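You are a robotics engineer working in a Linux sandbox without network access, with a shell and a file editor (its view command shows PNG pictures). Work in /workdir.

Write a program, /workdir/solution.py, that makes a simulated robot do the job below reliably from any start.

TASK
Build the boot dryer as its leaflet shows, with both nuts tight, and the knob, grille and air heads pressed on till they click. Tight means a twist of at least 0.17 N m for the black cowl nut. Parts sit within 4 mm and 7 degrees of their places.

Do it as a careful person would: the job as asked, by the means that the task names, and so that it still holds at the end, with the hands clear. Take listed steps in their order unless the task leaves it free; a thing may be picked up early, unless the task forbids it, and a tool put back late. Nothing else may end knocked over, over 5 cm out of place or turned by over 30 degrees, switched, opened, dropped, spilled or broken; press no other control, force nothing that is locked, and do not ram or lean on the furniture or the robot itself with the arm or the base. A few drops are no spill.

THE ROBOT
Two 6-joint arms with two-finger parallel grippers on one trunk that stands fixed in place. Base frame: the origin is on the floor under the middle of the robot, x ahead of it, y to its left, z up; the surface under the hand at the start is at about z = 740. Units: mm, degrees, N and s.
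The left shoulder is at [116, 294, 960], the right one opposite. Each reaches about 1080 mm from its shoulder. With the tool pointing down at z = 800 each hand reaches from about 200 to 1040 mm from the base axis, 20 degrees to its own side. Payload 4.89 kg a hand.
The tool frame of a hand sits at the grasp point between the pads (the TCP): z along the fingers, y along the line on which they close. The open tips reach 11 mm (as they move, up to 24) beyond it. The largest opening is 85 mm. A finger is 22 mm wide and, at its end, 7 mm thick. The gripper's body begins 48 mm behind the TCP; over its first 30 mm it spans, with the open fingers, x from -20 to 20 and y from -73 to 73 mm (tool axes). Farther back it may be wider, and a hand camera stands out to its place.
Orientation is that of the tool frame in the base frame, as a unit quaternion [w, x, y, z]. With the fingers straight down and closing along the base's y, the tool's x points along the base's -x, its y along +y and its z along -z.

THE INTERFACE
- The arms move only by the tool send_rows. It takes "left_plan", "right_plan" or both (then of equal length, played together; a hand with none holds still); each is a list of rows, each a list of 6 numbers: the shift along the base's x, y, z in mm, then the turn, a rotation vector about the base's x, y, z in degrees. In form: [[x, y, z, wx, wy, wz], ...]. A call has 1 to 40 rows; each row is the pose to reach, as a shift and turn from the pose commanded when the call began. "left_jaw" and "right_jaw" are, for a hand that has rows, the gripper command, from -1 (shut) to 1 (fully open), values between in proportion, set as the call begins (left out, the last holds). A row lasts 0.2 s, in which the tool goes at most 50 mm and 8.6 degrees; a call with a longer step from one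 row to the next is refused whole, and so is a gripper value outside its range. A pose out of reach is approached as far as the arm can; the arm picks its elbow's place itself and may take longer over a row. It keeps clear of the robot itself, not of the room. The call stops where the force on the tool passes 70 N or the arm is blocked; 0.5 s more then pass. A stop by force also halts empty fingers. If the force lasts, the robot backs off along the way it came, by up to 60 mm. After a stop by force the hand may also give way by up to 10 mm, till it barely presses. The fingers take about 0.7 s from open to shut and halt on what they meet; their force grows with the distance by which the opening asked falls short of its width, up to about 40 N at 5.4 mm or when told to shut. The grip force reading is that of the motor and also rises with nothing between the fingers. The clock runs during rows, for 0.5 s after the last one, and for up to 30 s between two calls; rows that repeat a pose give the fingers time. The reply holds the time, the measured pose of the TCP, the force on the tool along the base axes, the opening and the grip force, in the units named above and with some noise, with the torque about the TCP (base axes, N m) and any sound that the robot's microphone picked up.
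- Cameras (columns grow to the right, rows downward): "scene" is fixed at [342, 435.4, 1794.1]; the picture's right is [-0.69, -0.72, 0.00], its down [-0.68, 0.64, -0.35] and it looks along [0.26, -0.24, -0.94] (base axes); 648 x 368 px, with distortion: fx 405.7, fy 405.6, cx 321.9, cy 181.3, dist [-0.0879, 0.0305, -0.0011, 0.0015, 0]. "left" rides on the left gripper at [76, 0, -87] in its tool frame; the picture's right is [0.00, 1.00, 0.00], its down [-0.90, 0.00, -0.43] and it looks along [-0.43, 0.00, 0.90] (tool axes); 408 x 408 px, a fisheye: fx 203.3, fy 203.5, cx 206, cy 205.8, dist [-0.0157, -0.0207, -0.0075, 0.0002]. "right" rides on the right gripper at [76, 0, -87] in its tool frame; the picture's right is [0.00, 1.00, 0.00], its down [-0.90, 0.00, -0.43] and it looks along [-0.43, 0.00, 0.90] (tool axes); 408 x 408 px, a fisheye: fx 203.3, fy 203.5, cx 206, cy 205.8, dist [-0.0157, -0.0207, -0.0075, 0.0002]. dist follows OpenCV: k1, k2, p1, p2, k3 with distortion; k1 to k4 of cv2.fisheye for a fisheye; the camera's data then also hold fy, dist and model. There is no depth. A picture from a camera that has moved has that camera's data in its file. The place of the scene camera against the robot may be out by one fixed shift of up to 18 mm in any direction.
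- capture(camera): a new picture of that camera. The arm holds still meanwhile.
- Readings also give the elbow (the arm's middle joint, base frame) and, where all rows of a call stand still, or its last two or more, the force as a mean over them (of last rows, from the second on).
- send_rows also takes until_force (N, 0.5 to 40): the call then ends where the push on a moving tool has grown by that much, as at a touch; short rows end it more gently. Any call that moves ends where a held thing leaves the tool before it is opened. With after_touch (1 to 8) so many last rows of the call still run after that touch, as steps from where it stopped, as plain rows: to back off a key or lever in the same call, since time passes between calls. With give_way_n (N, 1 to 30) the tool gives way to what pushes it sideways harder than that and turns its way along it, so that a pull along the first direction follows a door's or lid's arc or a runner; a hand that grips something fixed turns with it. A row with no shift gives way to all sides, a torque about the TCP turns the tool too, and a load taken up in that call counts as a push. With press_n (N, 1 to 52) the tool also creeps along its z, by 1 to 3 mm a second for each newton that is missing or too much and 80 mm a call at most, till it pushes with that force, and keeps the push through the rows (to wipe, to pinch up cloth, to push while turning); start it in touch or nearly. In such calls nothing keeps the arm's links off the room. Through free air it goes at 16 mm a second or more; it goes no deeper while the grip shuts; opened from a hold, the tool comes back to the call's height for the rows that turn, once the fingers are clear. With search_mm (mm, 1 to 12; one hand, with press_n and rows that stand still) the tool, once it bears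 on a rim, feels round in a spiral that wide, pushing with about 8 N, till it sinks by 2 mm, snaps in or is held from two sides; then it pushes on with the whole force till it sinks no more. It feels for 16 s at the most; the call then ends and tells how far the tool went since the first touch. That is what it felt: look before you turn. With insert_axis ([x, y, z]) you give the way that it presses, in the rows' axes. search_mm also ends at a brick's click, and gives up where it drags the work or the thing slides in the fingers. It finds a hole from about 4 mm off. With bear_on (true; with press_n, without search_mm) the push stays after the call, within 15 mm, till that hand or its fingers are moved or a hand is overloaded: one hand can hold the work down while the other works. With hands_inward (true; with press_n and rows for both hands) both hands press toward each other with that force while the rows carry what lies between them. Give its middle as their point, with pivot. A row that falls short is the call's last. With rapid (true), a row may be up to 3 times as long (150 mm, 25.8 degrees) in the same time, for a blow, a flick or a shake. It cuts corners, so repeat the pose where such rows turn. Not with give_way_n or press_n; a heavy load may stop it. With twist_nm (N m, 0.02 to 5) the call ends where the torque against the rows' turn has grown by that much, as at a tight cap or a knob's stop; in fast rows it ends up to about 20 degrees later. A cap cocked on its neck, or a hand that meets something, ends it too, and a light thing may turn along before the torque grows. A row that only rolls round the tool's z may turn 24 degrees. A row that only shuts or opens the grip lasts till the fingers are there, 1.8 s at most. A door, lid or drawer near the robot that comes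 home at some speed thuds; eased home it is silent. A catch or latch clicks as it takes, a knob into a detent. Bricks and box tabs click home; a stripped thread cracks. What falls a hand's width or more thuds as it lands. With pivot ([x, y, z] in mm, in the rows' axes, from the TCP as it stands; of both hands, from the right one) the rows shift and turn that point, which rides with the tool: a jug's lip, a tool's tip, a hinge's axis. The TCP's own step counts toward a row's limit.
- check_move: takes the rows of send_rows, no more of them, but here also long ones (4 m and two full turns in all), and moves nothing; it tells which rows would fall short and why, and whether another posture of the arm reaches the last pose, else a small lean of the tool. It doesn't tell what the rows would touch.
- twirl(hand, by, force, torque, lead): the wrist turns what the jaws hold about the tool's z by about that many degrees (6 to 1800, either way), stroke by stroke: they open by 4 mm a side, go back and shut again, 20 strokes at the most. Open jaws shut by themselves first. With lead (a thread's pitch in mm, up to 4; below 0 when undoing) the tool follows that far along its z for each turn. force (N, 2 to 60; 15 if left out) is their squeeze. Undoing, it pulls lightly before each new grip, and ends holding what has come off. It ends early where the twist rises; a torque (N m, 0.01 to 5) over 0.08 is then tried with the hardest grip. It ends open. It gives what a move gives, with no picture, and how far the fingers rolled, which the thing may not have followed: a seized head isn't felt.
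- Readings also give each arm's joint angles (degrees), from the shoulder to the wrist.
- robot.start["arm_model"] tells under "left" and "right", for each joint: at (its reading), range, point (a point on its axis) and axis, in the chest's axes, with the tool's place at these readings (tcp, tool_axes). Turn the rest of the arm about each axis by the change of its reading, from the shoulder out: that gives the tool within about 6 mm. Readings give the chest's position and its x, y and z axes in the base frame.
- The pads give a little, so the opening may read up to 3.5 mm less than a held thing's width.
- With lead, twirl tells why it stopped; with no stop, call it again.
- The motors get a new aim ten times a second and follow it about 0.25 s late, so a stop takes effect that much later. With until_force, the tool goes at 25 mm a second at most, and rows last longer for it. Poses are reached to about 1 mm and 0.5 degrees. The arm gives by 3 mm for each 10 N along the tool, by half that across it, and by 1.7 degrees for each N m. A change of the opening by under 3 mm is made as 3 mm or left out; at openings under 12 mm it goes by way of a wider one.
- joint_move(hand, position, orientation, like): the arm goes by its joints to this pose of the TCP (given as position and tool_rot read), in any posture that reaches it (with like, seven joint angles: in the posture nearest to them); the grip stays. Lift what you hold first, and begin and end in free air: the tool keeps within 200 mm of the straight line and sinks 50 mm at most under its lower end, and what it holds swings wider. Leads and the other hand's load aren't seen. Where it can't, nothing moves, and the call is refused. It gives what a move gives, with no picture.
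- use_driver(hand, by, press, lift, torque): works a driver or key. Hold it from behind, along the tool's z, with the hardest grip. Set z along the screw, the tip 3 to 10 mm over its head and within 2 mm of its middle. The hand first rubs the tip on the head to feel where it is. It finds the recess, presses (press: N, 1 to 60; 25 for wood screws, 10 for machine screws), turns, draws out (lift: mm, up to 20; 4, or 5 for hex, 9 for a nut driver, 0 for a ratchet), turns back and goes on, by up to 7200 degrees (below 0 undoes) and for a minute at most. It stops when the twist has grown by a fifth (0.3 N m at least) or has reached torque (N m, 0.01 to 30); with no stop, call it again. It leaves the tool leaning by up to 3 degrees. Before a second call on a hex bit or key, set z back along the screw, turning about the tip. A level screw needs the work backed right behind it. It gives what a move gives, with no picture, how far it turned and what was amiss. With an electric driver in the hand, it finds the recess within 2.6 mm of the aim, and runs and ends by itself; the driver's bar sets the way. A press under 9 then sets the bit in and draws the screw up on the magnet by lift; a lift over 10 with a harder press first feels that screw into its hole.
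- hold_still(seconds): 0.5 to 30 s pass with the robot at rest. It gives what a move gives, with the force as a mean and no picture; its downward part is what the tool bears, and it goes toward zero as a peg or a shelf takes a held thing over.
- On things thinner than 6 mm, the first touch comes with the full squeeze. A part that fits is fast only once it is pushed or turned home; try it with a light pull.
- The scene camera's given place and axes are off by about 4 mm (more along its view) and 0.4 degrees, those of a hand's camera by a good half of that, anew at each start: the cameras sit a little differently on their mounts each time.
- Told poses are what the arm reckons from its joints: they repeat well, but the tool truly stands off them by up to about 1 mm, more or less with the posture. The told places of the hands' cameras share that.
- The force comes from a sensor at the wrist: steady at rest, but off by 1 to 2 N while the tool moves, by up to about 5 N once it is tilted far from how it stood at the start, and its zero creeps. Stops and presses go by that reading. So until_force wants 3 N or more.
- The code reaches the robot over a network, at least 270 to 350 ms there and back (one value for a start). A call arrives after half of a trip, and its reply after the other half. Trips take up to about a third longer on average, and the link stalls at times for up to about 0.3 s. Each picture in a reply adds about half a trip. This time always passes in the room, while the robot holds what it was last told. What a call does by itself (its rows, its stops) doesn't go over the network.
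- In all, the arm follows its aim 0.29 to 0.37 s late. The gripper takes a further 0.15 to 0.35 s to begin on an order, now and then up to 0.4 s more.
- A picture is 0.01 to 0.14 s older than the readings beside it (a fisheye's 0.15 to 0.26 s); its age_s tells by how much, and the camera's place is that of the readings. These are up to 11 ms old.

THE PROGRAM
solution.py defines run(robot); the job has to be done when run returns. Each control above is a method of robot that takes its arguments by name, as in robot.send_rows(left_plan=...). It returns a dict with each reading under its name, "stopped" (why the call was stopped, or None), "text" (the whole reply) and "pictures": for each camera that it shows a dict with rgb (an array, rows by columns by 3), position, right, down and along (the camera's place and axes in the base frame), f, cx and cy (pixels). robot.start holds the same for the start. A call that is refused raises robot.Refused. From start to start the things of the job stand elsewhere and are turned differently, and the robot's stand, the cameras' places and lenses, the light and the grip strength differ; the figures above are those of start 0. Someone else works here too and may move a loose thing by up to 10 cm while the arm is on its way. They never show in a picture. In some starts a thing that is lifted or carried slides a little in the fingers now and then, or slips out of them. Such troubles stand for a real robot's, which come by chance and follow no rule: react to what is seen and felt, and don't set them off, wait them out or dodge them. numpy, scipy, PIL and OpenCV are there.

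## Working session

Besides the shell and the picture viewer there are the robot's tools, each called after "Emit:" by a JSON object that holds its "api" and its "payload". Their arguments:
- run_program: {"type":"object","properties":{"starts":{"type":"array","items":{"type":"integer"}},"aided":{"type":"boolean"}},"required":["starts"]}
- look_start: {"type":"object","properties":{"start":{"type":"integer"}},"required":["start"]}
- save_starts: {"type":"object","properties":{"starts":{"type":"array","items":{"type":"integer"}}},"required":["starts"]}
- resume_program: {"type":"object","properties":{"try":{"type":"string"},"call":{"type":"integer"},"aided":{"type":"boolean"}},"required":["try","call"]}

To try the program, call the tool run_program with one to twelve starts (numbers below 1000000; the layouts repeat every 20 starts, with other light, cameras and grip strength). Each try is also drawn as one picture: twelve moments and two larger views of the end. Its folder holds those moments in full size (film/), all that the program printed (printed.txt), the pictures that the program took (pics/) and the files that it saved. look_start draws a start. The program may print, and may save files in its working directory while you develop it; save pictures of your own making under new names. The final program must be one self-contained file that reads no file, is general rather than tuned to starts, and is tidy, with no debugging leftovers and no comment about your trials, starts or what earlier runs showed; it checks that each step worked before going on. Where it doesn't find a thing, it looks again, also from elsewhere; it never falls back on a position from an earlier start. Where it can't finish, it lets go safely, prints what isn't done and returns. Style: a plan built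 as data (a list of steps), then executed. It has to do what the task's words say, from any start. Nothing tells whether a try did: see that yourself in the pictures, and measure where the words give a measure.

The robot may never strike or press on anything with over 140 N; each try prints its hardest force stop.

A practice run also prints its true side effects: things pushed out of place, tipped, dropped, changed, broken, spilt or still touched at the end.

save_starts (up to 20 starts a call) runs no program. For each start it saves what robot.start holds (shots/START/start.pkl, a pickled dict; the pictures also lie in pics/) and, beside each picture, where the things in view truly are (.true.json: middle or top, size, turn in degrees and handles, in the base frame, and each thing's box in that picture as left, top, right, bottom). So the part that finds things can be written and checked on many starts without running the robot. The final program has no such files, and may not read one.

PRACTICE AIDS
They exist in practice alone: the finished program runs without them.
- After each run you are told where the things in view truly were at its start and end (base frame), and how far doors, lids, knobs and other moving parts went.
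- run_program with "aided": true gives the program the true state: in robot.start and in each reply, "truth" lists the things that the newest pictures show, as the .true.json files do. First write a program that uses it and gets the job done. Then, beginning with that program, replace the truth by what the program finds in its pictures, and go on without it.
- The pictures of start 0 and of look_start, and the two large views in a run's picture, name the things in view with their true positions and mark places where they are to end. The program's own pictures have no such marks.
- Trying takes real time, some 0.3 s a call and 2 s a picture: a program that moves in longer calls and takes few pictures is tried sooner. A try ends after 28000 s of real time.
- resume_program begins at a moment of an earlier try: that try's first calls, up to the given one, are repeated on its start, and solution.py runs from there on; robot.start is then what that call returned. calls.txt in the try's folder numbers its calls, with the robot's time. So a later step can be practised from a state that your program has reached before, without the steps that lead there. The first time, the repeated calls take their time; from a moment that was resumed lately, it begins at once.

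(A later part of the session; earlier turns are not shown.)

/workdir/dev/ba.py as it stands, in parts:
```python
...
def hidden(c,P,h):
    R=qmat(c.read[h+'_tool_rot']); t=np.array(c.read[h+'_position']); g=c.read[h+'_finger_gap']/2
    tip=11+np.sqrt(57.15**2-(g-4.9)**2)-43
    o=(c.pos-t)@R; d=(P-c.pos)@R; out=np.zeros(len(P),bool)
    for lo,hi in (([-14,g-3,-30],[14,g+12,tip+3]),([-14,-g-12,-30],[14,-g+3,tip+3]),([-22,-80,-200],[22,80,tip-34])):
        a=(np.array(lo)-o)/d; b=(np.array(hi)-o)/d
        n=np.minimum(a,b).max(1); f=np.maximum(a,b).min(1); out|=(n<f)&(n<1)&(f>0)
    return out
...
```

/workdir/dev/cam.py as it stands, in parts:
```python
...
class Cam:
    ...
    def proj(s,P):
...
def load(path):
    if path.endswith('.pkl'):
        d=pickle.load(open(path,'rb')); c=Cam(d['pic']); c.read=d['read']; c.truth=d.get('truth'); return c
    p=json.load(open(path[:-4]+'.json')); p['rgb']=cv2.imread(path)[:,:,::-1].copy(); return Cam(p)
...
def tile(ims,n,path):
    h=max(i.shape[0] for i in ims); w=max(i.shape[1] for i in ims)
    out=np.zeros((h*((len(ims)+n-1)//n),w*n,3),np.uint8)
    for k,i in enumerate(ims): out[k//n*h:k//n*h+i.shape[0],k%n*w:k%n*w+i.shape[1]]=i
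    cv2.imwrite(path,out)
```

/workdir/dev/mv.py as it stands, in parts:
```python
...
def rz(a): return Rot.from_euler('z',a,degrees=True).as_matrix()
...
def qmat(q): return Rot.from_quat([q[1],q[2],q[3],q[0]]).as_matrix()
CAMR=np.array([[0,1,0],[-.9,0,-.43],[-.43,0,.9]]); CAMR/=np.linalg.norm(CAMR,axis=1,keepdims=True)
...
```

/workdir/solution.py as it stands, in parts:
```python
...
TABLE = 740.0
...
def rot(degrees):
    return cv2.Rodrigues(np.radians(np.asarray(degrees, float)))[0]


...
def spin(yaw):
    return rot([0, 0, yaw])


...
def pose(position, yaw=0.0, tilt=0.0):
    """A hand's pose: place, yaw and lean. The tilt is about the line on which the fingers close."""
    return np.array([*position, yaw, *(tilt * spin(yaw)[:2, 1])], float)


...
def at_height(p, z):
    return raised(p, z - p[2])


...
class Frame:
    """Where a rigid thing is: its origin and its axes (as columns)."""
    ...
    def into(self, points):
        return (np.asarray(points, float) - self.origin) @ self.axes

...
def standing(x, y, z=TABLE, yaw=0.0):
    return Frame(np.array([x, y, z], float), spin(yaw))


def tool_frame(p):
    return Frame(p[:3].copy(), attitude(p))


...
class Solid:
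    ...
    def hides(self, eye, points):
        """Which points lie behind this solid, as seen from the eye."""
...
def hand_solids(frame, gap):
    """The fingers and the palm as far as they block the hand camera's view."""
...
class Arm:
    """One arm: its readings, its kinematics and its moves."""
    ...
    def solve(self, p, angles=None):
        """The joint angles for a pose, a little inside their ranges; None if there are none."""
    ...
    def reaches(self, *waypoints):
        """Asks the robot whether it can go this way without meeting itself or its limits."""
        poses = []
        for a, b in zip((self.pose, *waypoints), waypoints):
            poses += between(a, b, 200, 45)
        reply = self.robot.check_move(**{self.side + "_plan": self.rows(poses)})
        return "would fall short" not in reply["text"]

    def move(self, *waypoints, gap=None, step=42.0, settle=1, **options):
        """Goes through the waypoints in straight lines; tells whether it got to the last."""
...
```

```bash
cd /workdir/runs/008*; head -12 printed.txt | cut -c1-260; cd /workdir/dev; cat > t4.py <<'EOF'
from ba import *
D='../runs/008_start0/'
ims=[]
for n,D in (('knob','005'),('wheel','005'),('cowl','005'),('nut','006'),('filter','008'),('grille','008'),('cart','008'),('tube','008'),('head','008')):
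  for s in ('held','over'):
    c=load(f'../runs/{D}_start0/{n}_{s}.pkl'); im=c.rgb[95:305,61:351,::-1]
    ims.append(cv2.resize((255*(im/255.)**.7).astype(np.uint8),None,fx=1.4,fy=1.4,interpolation=cv2.INTER_CUBIC))
tile(ims,4,'/tmp/a.png')
EOF
python3 t4.py
```

```text
filter wall 27.960071997907903
filter grip | time: 363.5 | position: [821.2, 463.3, 772.3] | wrist_force: [0.6, -1.0, 0.7] | mean force: [0.6, -1.14, 0.62] | moment: [0.1, 0.07, -0.01] | finger_gap: 39.9 | gripper_force: 39.0
filter F4 foot 821.0 | time: 378.2 | position: [629.4, 184.6, 853.3] | wrist_force: [0.1, 0.2, 1.9] | moment: [-0.06, 0.03, 0.02] | finger_gap: 39.9 | gripper_force: 40.0 | stopped in row 15 (left hand): the force on the tool changed by as muc
   TRUTH [([634.0, 186.0, 826.0], -58.0, 0, [818.0, 834.0])]
grille wall 304.2298989169096
grille grip | time: 394.6 | position: [430.5, -93.5, 764.1] | wrist_force: [0.3, 0.2, 3.3] | mean force: [0.08, -0.02, 2.31] | moment: [0.03, 0.12, -0.01] | finger_gap: 58.1 | gripper_force: 39.9
grille F5 foot 823.0 | time: 407.6 | position: [634.6, 184.9, 846.6] | wrist_force: [-0.3, -0.6, 1.3] | moment: [-0.06, 0.05, 0.01] | finger_gap: 58.1 | gripper_force: 39.7 | stopped in row 17 (left hand): the force on the tool changed by as muc
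grille F15 foot 822.9 | time: 409.8 | position: [634.7, 184.9, 846.5] | wrist_force: [-0.6, -0.6, 1.7] | moment: [-0.05, 0.06, 0.01] | finger_gap: 58.1 | gripper_force: 39.9 | stopped in row 7 (left hand): the force on the tool changed by as much
grille F28 foot 818.6 | time: 412.8 | position: [634.5, 184.5, 842.2] | wrist_force: [-7.5, -0.6, 22.7] | moment: [0.05, 0.21, 0.06] | finger_gap: 58.1 | gripper_force: 39.8 | heard: snap
   TRUTH [([635.0, 186.0, 830.0], -122.0, 0, [821.0, 839.0])]
cart wall 50.79247714046778
cart grip | time: 430.5 | position: [912.6, 379.2, 793.7] | wrist_force: [0.2, -0.3, 1.3] | mean force: [0.35, -0.3, 1.07] | moment: [0.04, 0.01, -0.01] | finger_gap: 19.8 | gripper_force: 39.8
```

View /tmp/a.png

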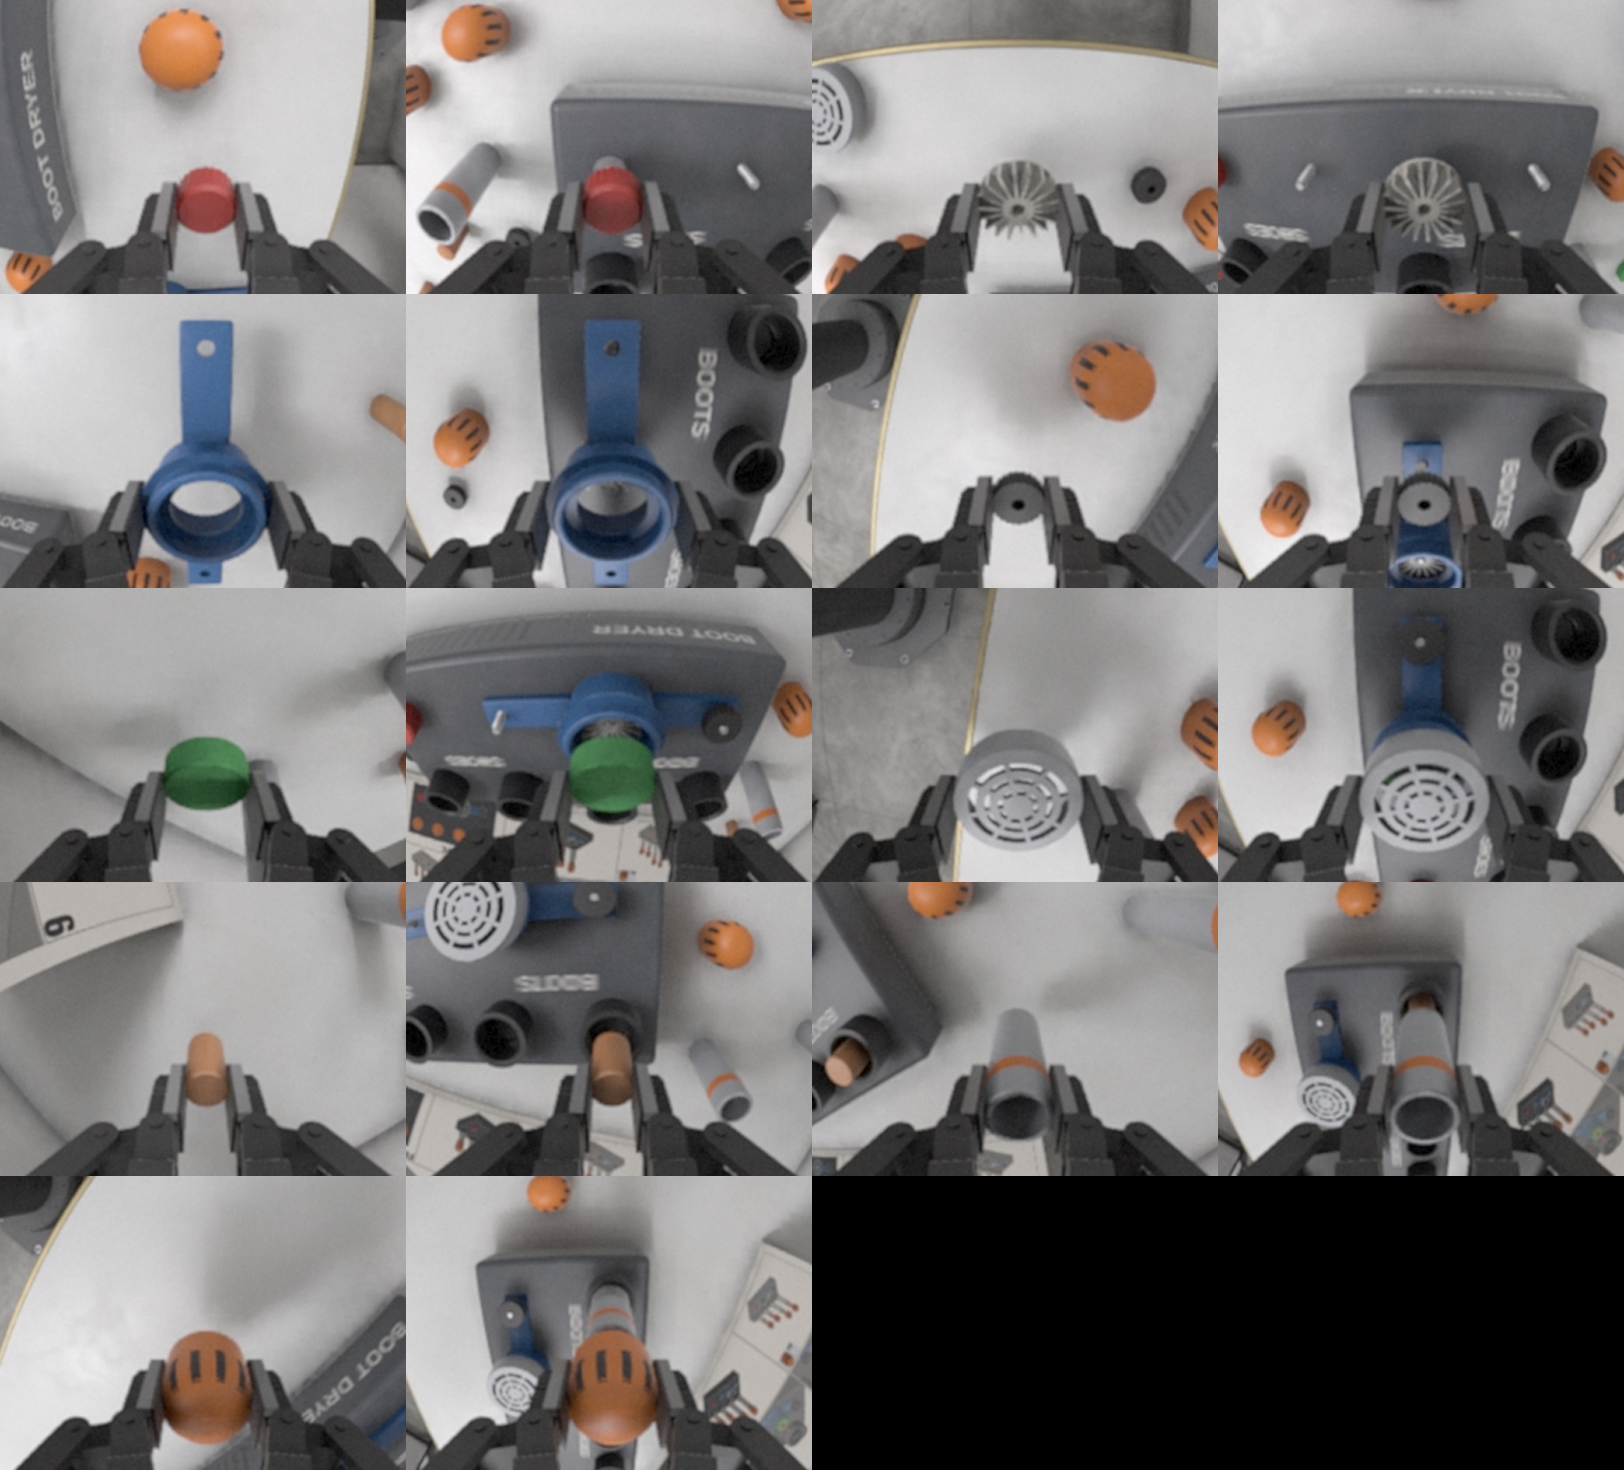

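```bash
cd /workdir/dev; cat > t5.py <<'EOF'
from ba import *
import collections
C=collections.defaultdict(list)
for s in range(20):
    d=pickle.load(open(f'../shots/{s}/start.pkl','rb'))
    T=json.load(open(f'../shots/{s}/pics/000_scene.true.json'))['things']
    for h in ('left','right'):
        p=d['pictures'][h]; c=Cam(p); c.read=d; R=qmat(d[h+'_tool_rot'])
        f=c.rgb.astype(float); m=f.min(2); v=m[m>8]; lo,hi=np.percentile(v,[65,90]); w=np.median(f[(m>=lo)&(m<=hi)],0)
        if s<7: print(s,h,p['model'],p['f'],p['cx'],p['cy'],p['dist'],((c.pos-d[h+'_position'])@R).round(1),w)
        for t in T:
            P=np.array([t['centre']]); P[0,2]=t['foot_top_z'][1]; n=t['name']
            u=(c.pos-P[0])*[1,1,0]; dist=np.linalg.norm(u); u/=dist
            if dist>300: continue
            if 'tube' in n:
                P=np.array([P[0],P[0]+u*15-[0,0,21],P[0]+u*15-[0,0,50]]); n=['hole','band','tubeside']
                if dist<100: continue
            elif 'cowl' in n and 'nut' not in n: P=P+rz(t['yaw'])@[45,0,-28]; n=[n]
            elif 'nut' in n: P=P+u*7; n=[n]
            elif 'cedar' in n or 'head' in n: P=np.array([P[0],P[0]+u*t['size'][0]/2-[0,0,36]]); n=[n,n+' side'][:1+(dist>150)]
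            else: n=[n]
            uv=c.proj(P)
            for k,q,hid in zip(n,uv,hidden(c,P,h)):
                if not hid: C[k].append(cv2.getRectSubPix(c.rgb,(1,1),tuple(q))[0,0]/w)
for k,v in C.items():
    v=np.array(v); L=v.mean(1); ch=v/v.sum(1,keepdims=True)
    print(f'{k:22}',len(v),'L',np.percentile(L,[5,50,95]).round(2),'r',np.percentile(ch[:,0],[5,50,95]).round(2),'g',np.percentile(ch[:,1],[5,50,95]).round(2),'b',np.percentile(ch[:,2],[5,50,95]).round(2))
EOF
python3 t5.py
```

```text
0 left fisheye 203.3 206.0 205.8 [-0.0157 -0.0207 -0.0075  0.0002] [ 75.7   0.6 -87.4] [159. 156. 156.]
0 right fisheye 203.3 206.0 205.8 [-0.0157 -0.0207 -0.0075  0.0002] [ 75.9   0.2 -87.6] [173. 174. 169.]
1 left fisheye 203.3 206.0 205.8 [-0.0157 -0.0207 -0.0075  0.0002] [ 76.2  -0.1 -87.5] [147. 142. 131.]
1 right fisheye 203.3 206.0 205.8 [-0.0157 -0.0207 -0.0075  0.0002] [ 75.3  -0.6 -87.4] [165. 168. 159.]
2 left fisheye 203.3 206.0 205.8 [-0.0157 -0.0207 -0.0075  0.0002] [ 75.   -0.1 -87.7] [155. 147. 137.]
2 right fisheye 203.3 206.0 205.8 [-0.0157 -0.0207 -0.0075  0.0002] [ 76.1   0.4 -87.7] [148. 143. 137.]
3 left fisheye 203.3 206.0 205.8 [-0.0157 -0.0207 -0.0075  0.0002] [ 75.2   0.  -87.5] [137. 130. 121.]
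3 right fisheye 203.3 206.0 205.8 [-0.0157 -0.0207 -0.0075  0.0002] [ 75.8   0.2 -87.4] [181. 177. 165.]
4 left fisheye 203.3 206.0 205.8 [-0.0157 -0.0207 -0.0075  0.0002] [ 76.4   0.5 -87.8] [165. 173. 175.]
4 right fisheye 203.3 206.0 205.8 [-0.0157 -0.0207 -0.0075  0.0002] [ 75.4  -0.2 -87.5] [188. 191. 191.]
5 left fisheye 203.3 206.0 205.8 [-0.0157 -0.0207 -0.0075  0.0002] [ 75.9  -0.6 -87.7] [145. 155. 152.]
5 right fisheye 203.3 206.0 205.8 [-0.0157 -0.0207 -0.0075  0.0002] [ 75.    0.2 -87.4] [170. 175. 168.]
6 left fisheye 203.3 206.0 205.8 [-0.0157 -0.0207 -0.0075  0.0002] [ 76.3  -0.4 -87.8] [156. 160. 158.]
6 right fisheye 203.3 206.0 205.8 [-0.0157 -0.0207 -0.0075  0.0002] [ 75.2  -0.2 -87.8] [157. 164. 166.]
fan cowl               32 L [0.3  0.42 0.69] r [0.17 0.19 0.25] g [0.3  0.31 0.31] b [0.44 0.49 0.52]
cedar cartridge        68 L [0.54 0.67 0.82] r [0.43 0.46 0.48] g [0.31 0.31 0.32] b [0.21 0.23 0.26]
heat knob              21 L [0.43 0.47 0.64] r [0.54 0.61 0.62] g [0.2  0.2  0.23] b [0.18 0.19 0.23]
air head               16 L [0.53 0.6  0.66] r [0.54 0.57 0.58] g [0.29 0.29 0.3 ] b [0.13 0.14 0.16]
air head side          6 L [0.32 0.42 0.51] r [0.48 0.53 0.54] g [0.29 0.3  0.3 ] b [0.16 0.18 0.22]
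fan wheel              19 L [0.52 0.8  1.07] r [0.33 0.34 0.34] g [0.33 0.33 0.34] b [0.32 0.33 0.33]
cedar cartridge side   45 L [0.3  0.38 0.79] r [0.35 0.39 0.46] g [0.31 0.32 0.33] b [0.23 0.28 0.33]
hole                   32 L [0.12 0.17 0.24] r [0.3  0.32 0.33] g [0.33 0.33 0.35] b [0.33 0.35 0.36]
band                   34 L [0.47 0.54 0.65] r [0.36 0.42 0.49] g [0.3  0.31 0.32] b [0.21 0.27 0.32]
tubeside               37 L [0.53 0.59 0.73] r [0.32 0.33 0.33] g [0.33 0.33 0.34] b [0.34 0.34 0.35]
fan grille             20 L [0.76 0.9  1.03] r [0.32 0.32 0.33] g [0.33 0.33 0.33] b [0.34 0.35 0.35]
black cowl nut         34 L [0.18 0.26 0.47] r [0.32 0.33 0.34] g [0.33 0.33 0.34] b [0.33 0.34 0.35]
dust filter            24 L [0.39 0.47 0.53] r [0.23 0.24 0.24] g [0.49 0.49 0.5 ] b [0.27 0.27 0.28]
```

```bash
cd /workdir/src; cat > 30_view.py <<'EOF'
# ------------------------------------------------------------------ pictures

class View:
    """One picture of a hand camera, scaled so that the table is white (1, 1, 1)."""

    def __init__(self, picture, arm):
        self.arm, self.gap = arm, arm.gap
        self.tool = tool_frame(arm.pose)
        u, _, vt = np.linalg.svd(np.array([picture[k] for k in ("right", "down", "along")], float).T)
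        self.told = Frame(np.array(picture["position"], float), u @ vt)
        self.focus = np.array([picture["f"], picture["fy"]], float)
        self.middle = np.array([picture["cx"], picture["cy"]], float)
        self.dist = np.array(picture["dist"], float)
        self.blinds = hand_solids(self.tool, arm.gap)
        rgb = np.asarray(picture["rgb"], np.float32)
        self.size = np.array(rgb.shape[1::-1])
        least = rgb.min(2)
        low, high = np.percentile(least[least > 8], (75, 95))
        self.rgb = rgb / np.median(rgb[(least >= low) & (least <= high)], 0)
        self.maps = {}

    def camera(self, mount=None):
        mount = self.arm.mount if mount is None else mount
        return self.told @ Frame(mount[:3], rot(mount[3:]))

    @property
    def eye(self):
        return self.told.out(self.arm.mount[:3])

    def project(self, points, mount=None):
        q = self.camera(mount).into(points)
        r = np.hypot(q[..., 0], q[..., 1]) + 1e-9
        angle = np.minimum(np.arctan2(r, q[..., 2]), 1.3)
        a2, k = angle * angle, self.dist
        bent = angle * (1 + a2 * (k[0] + a2 * (k[1] + a2 * (k[2] + a2 * k[3]))))
        return q[..., :2] * (bent / r)[..., None] * self.focus + self.middle

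    def shows(self, points, pixels, blinds=()):
        """Which points are in the picture and hidden neither by the hand nor by the given solids."""
        seen = np.linalg.norm(pixels - self.middle, axis=-1) < self.size.max() / 2 - 9
        for solid in (*self.blinds, *blinds):
            seen &= ~solid.hides(self.eye, points)
        return seen

    def map(self, name):
        if name not in self.maps:
            self.maps[name] = np.ascontiguousarray(MAPS[name](self), np.float32)
        return self.maps[name]

    def sample(self, name, pixels):
        image = self.map(name)
        flat = pixels.reshape(-1, 2).astype(np.float32)
        rows = np.pad(flat, ((0, 1024 - len(flat) % 1024), (0, 0))).reshape(-1, 1024, 2)
        values = cv2.remap(image, rows, None, cv2.INTER_LINEAR, borderMode=cv2.BORDER_REPLICATE)
        return values.reshape(-1, *image.shape[2:])[:len(flat)].reshape(pixels.shape[:-1] + image.shape[2:])


def blur(image, sigma):
    return cv2.GaussianBlur(image, (0, 0), sigma)


def ramp(x, zero, one):
    return np.clip((x - zero) / (one - zero), 0, 1)


MAPS = {
    "smooth": lambda v: blur(v.rgb, 0.7),
    "light": lambda v: v.map("smooth").mean(2),
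    "dark": lambda v: ramp(v.map("light"), 0.68, 0.42),
}


def mosaic(views, name, xs, ys, z, unseen=0.0, blinds=()):
    """The mean of a map over all views, on a level grid."""
    points = np.stack(np.meshgrid(xs, ys, [z], indexing="ij"), -1)[:, :, 0]
    total, weight = np.full(points.shape[:2], 1e-3 * unseen), np.full(points.shape[:2], 1e-3)
    for view in views:
        pixels = view.project(points)
        w = view.shows(points, pixels, blinds) * (300 / np.linalg.norm(points - view.eye, axis=-1)) ** 2
        total += w * view.sample(name, pixels)
        weight += w
    return total / weight


def find_pattern(views, dark, light, xs, ys, yaws):
    """Where on the table a pattern of dark and light points fits best: its frame and contrast."""
    cell = xs[1] - xs[0]
    points = np.r_[dark, light]
    weights = np.r_[np.full(len(dark), 1 / len(dark)), np.full(len(light), -1 / len(light))]
    rim = int(np.hypot(points[:, 0], points[:, 1]).max() / cell) + 2
    wide = [a[0] + cell * np.arange(-rim, len(a) + rim) for a in (xs, ys)]
    layers = {z: mosaic(views, "dark", *wide, TABLE + z, 0.5) for z in set(points[:, 2])}
    best = (None, -1.0)
    for yaw in yaws:
        score = np.zeros((len(xs), len(ys)))
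        cells = np.round((points @ spin(yaw).T)[:, :2] / cell).astype(int) + rim
        for (i, j), z, weight in zip(cells, points[:, 2], weights):
            score += weight * layers[z][i:i + len(xs), j:j + len(ys)]
        i, j = np.unravel_index(score.argmax(), score.shape)
        if score[i, j] > best[1]:
            best = (standing(xs[i], ys[j], TABLE, yaw), score[i, j])
    return best


def grid(xs, ys, z):
    return np.array([(x, y, z) for x in xs for y in ys], float)


def border(x, y, z, count):
    xs, ys = np.linspace(-x, x, count), np.linspace(-y, y, 2 * count)
    return np.r_[grid((-x, x), ys, z), grid(xs, (-y, y), z)]


EOF
cd ../dev; cat > dbg.py <<'EOF'
import pickle
SK=('joint angles','elbow','chest','allow a turn','tool_rot')
def tell(a,tag):
    o='right' if a.side=='left' else 'left'
    print(tag,'|',' | '.join(l.replace(a.side+'_','')[:70] for l in a.reply['text'].split('\n') if not l.startswith(o) and not any(k in l for k in SK)),flush=True)
def snap(a,name):
    r=a.robot.capture(camera=a.side); pickle.dump({'side':a.side,'pic':r['pictures'][a.side],'read':{k:v for k,v in a.reply.items() if k!='pictures'},'truth':r.get('truth')},open(name+'.pkl','wb')); return View(r['pictures'][a.side],a)
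EOF
cat > e7.py <<'EOF'
def coarse_base(views):
    return find_pattern(views,np.r_[border(70,135,55,6),grid((-20,20),np.linspace(-100,100,6),55)],border(92,157,55,8),np.arange(300,900,4.),np.arange(-300,600,4.),range(-30,31,3))
def run(robot):
    a=Arm(robot,'left'); b=Arm(robot,'right')
    views=[View(robot.start['pictures'][x.side],x) for x in (a,b)]
    base,sc=coarse_base(views); print(base.origin,base.yaw,sc)
    P=lambda x,y,z,yaw,t:pose(base.out([x,y,z]),yaw,t)
    k=0
    def look(arm,p):
        nonlocal k
        if arm.solve(p) is None: print('unsolved',k,p.round())
        elif not arm.reaches(p): print('unreach',k,p.round())
        else:
            ok=arm.move(p,settle=2); snap(arm,f's{k}')
            if not ok: tell(arm,'short')
        k+=1
    look(b,P(-70,-300,270,0,0)); look(b,P(80,-300,270,0,-20))
    b.move(pose([380,-600,1080]))
    for p in ((-70,220,270,0,0),(80,220,270,0,-20),(80,0,270,0,-20),(80,-180,270,0,-20),(-70,-200,270,0,0),(-70,0,270,0,0),(0,-60,210,-90,0),(10,0,200,0,0),(0,60,210,90,0)):
        look(a,P(*p))
    out=''
    for r in (200,230,260,290,320):
      for y,t in ((0,0),(90,0),(-90,0),(0,15),(0,30)):
        if base.origin[0]<500 and base.origin[1]>280:
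          for ang in (-20,25):
            p=pose([60+r*math.cos(math.radians(ang)),420+r*math.sin(math.radians(ang)),770],y,t); q=a.solve(p)
            print(r,ang,y,t,None if q is None else q.round(),a.reaches(at_height(p,950),p))
EOF
cat ../src/[0-3]0*.py dbg.py e7.py > ../solution.py; cd ..; python3 -c "
from solution import *
import time
for s in range(20):
    class R: start=pickle.load(open(f'shots/{s}/start.pkl','rb'))
    t=time.time(); views=[View(R.start['pictures'][x],Arm(R,x)) for x in ('left','right')]
    b,sc=coarse_base(views); print(s,b.origin,round(b.yaw),round(sc,2),round(time.time()-t,2))
"; cd dev; python3 -c "
from ba import *
for k in (0,3,9,10,14,15,20):
    c=load(f'../runs/004_start0/a{k}.pkl'); R=qmat(c.read['left_tool_rot']); print(((c.pos-c.read['left_position'])@R).round(2), Rot.from_matrix((c.R@R)@CAMR.T).as_rotvec(degrees=True).round(2))
"
```

```text
0 [652. 148. 740.] 6 0.59 0.17
1 [652. 144. 740.] 3 0.54 0.16
2 [572. 156. 740.] 3 0.78 0.17
3 [468. 292. 740.] 0 0.66 0.17
4 [620. 156. 740.] 3 0.69 0.15
5 [520. 152. 740.] 3 0.74 0.16
6 [668. 200. 740.] 3 0.63 0.16
7 [524. 152. 740.] 0 0.79 0.17
8 [616. 160. 740.] -6 0.53 0.17
9 [548. 252. 740.] 6 0.56 0.16
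10 [524. 148. 740.] 0 0.7 0.16
11 [576. 200. 740.] 0 0.73 0.17
12 [568. 152. 740.] 3 0.73 0.16
13 [520. 200. 740.] 3 0.75 0.17
14 [568. 200. 740.] 3 0.81 0.16
15 [652. 248. 740.] 0 0.53 0.16
16 [576. 204. 740.] 0 0.62 0.16
17 [664. 152. 740.] 0 0.62 0.17
18 [648. 252. 740.] 0 0.51 0.17
19 [648. 204. 740.] 3 0.56 0.17
[ 75.38   0.3  -87.75] [0.05 0.03 0.04]
[ 75.78   0.8  -87.75] [0.04 0.01 0.03]
[ 75.33   0.25 -87.78] [-0.1   0.08 -0.02]
[ 75.24  -0.5  -87.73] [-0.11 -0.02 -0.08]
[ 76.41   0.52 -87.53] [ 0.07 -0.06  0.09]
[ 76.4   -0.41 -87.61] [-0.06 -0.05 -0.01]
[ 75.69   1.38 -87.28] [0.1  0.06 0.07]
```

```bash
cd /workdir && ls -la . src dev runs && cat src/00_head.py src/10_geometry.py
```

```text
.:
total 52
drwxr-xr-x  8 agent agent  4096 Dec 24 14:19 .
drwxr-xr-x 22 root  root   4096 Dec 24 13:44 ..
drwxr-xr-x  2 agent agent  4096 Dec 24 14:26 dev
drwxr-xr-x  2 agent agent  4096 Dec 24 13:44 pics
drwxr-xr-x  9 agent agent  4096 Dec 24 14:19 runs
drwxr-xr-x 22 agent agent  4096 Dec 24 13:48 shots
-rw-r--r--  1 agent agent 19893 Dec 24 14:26 solution.py
drwxr-xr-x  2 agent agent  4096 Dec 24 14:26 src
drwxr-xr-x  3 agent agent  4096 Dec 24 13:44 start0

dev:
total 88
drwxr-xr-x 2 agent agent 4096 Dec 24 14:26 .
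drwxr-xr-x 8 agent agent 4096 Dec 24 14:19 ..
-rw-r--r-- 1 agent agent 4758 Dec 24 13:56 ba.py
-rw-r--r-- 1 agent agent 2877 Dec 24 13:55 cam.py
-rw-r--r-- 1 agent agent  555 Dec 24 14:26 dbg.py
-rw-r--r-- 1 agent agent 1048 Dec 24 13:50 e1.py
-rw-r--r-- 1 agent agent 1716 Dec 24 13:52 e2.py
-rw-r--r-- 1 agent agent 1129 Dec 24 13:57 e3.py
-rw-r--r-- 1 agent agent  480 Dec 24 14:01 e4.py
-rw-r--r-- 1 agent agent 1489 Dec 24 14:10 e5.py
-rw-r--r-- 1 agent agent 2291 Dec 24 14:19 e6.py
-rw-r--r-- 1 agent agent 1430 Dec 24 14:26 e7.py
-rw-r--r-- 1 agent agent 1142 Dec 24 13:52 kin.py
-rw-r--r-- 1 agent agent 4252 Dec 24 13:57 mv.py
-rw-r--r-- 1 agent agent 1678 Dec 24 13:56 t1.py
-rw-r--r-- 1 agent agent  541 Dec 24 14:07 t2.py
-rw-r--r-- 1 agent agent  750 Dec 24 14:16 t3.py
-rw-r--r-- 1 agent agent  444 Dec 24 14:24 t4.py
-rw-r--r-- 1 agent agent 1654 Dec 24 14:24 t5.py
-rw-r--r-- 1 agent agent  841 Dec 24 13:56 v0.pkl

runs:
total 36
drwxr-xr-x 9 agent agent 4096 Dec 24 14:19 .
drwxr-xr-x 8 agent agent 4096 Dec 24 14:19 ..
drwxr-xr-x 3 agent agent 4096 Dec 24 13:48 002_start4
drwxr-xr-x 4 agent agent 4096 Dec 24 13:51 003_start0
drwxr-xr-x 4 agent agent 4096 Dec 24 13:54 004_start0
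drwxr-xr-x 4 agent agent 4096 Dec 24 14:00 005_start0
drwxr-xr-x 4 agent agent 4096 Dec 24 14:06 006_start0
drwxr-xr-x 4 agent agent 4096 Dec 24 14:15 007_start0
drwxr-xr-x 4 agent agent 4096 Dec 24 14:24 008_start0

src:
total 40
drwxr-xr-x 2 agent agent 4096 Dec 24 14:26 .
drwxr-xr-x 8 agent agent 4096 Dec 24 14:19 ..
-rw-r--r-- 1 agent agent  204 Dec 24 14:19 00_head.py
-rw-r--r-- 1 agent agent 4767 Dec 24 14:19 10_geometry.py
-rw-r--r-- 1 agent agent 8213 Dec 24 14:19 20_arm.py
-rw-r--r-- 1 agent agent 4724 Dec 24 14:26 30_view.py
import math
from dataclasses import dataclass, field
from functools import lru_cache

import cv2
import numpy as np
from scipy import ndimage
from scipy.spatial.transform import Rotation

TABLE = 740.0


# ------------------------------------------------------------------ geometry

UP = np.array([0.0, 0.0, 1.0])
DOWN = np.diag([-1.0, 1.0, -1.0])


def rot(degrees):
    return cv2.Rodrigues(np.radians(np.asarray(degrees, float)))[0]


def rotvec(matrix):
    return Rotation.from_matrix(matrix).as_rotvec(degrees=True)


def spin(yaw):
    return rot([0, 0, yaw])


def unit(v):
    return v / (np.linalg.norm(v, axis=-1, keepdims=True) + 1e-12)


def wrap(angle, period=360.0):
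    return (angle + period / 2) % period - period / 2


def lean_to(axis):
    """The shortest turn that takes the vertical to this axis, as a rotation vector."""
    side = np.cross(UP, axis)
    if np.linalg.norm(side) < 1e-9:
        return np.array([0.0 if axis[2] > 0 else 180.0, 0, 0])
    return unit(side) * math.degrees(math.atan2(np.linalg.norm(side), axis[2]))


def pose(position, yaw=0.0, tilt=0.0):
    """A hand's pose: place, yaw and lean. The tilt is about the line on which the fingers close."""
    return np.array([*position, yaw, *(tilt * spin(yaw)[:2, 1])], float)


def attitude(p):
    return rot([p[4], p[5], 0]) @ spin(p[3]) @ DOWN


def pose_of(position, matrix, yaw_near):
    lean = lean_to(-matrix[:, 2])
    flat = rot(-lean) @ matrix @ DOWN
    yaw = math.degrees(math.atan2(flat[1, 0], flat[0, 0]))
    return np.array([*position, yaw_near + wrap(yaw - yaw_near), lean[0], lean[1]])


def raised(p, by):
    return p + np.array([0, 0, by, 0, 0, 0])


def at_height(p, z):
    return raised(p, z - p[2])


def between(a, b, step, turn):
    """Evenly spaced poses after a, up to and including b."""
    d = b - a
    swing = np.linalg.norm(d[3:])
    n = max(1, math.ceil(np.linalg.norm(d[:3]) / step), math.ceil(swing / turn))
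    return [a + d * k / n for k in range(1, n + 1)]


@dataclass
class Frame:
    """Where a rigid thing is: its origin and its axes (as columns)."""
    origin: np.ndarray
    axes: np.ndarray = field(default_factory=lambda: np.eye(3))

    def out(self, points):
        return np.asarray(points, float) @ self.axes.T + self.origin

    def into(self, points):
        return (np.asarray(points, float) - self.origin) @ self.axes

    def __matmul__(self, other):
        return Frame(self.out(other.origin), self.axes @ other.axes)

    def inverse(self):
        return Frame(-self.origin @ self.axes, self.axes.T)

    def nudged(self, step):
        return Frame(self.origin + step[:3], rot(step[3:6]) @ self.axes)

    @property
    def yaw(self):
        return math.degrees(math.atan2(self.axes[1, 0], self.axes[0, 0]))

    @property
    def tilt(self):
        return math.degrees(math.acos(np.clip(self.axes[2, 2], -1, 1)))


def standing(x, y, z=TABLE, yaw=0.0):
    return Frame(np.array([x, y, z], float), spin(yaw))


def tool_frame(p):
    return Frame(p[:3].copy(), attitude(p))


@dataclass
class Solid:
    """A box between two corners of a frame or, if round, the cylinder within that box."""
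    frame: Frame
    low: tuple
    high: tuple
    round: bool = False

    def distance(self, points):
        half = (np.array(self.high) - self.low) / 2
        q = np.abs(self.frame.into(points) - self.low - half)
        if self.round:
            d = np.stack([np.hypot(q[..., 0], q[..., 1]) - half[0], q[..., 2] - half[2]], -1)
        else:
            d = q - half
        return np.linalg.norm(np.maximum(d, 0), axis=-1) + np.minimum(d.max(-1), 0)

    def hides(self, eye, points):
        """Which points lie behind this solid, as seen from the eye."""
        start = self.frame.into(eye)
        way = self.frame.into(points) - start + 1e-9
        a, b = (self.low - start) / way, (self.high - start) / way
        enter, leave = np.minimum(a, b), np.maximum(a, b)
        if self.round:
            o = start[:2] - (np.array(self.high[:2]) + self.low[:2]) / 2
            radius = (self.high[0] - self.low[0]) / 2
            w2, ow = (way[..., :2] ** 2).sum(-1), way[..., :2] @ o
            root = np.sqrt(np.maximum(ow ** 2 - w2 * (o @ o - radius ** 2), 0))
            enter[..., 0], leave[..., 0] = (-ow - root) / w2, (-ow + root) / w2
        enter, leave = enter.max(-1), leave.min(-1)
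        return (enter < leave) & (enter < 1) & (leave > 0)


def post(frame, radius, bottom, top, at=(0, 0)):
    return Solid(frame, (at[0] - radius, at[1] - radius, bottom), (at[0] + radius, at[1] + radius, top), True)


def clearance(balls, solids):
    """The least distance between any ball (x, y, z, radius) and any solid."""
    return min(((s.distance(balls[:, :3]) - balls[:, 3]).min() for s in solids), default=1e3)


def chain(a, b, radius, count):
    return [[*p, radius] for p in np.linspace(a, b, count)]


def placed(frame, balls):
    return np.c_[frame.out(balls[:, :3]), balls[:, 3]]
```

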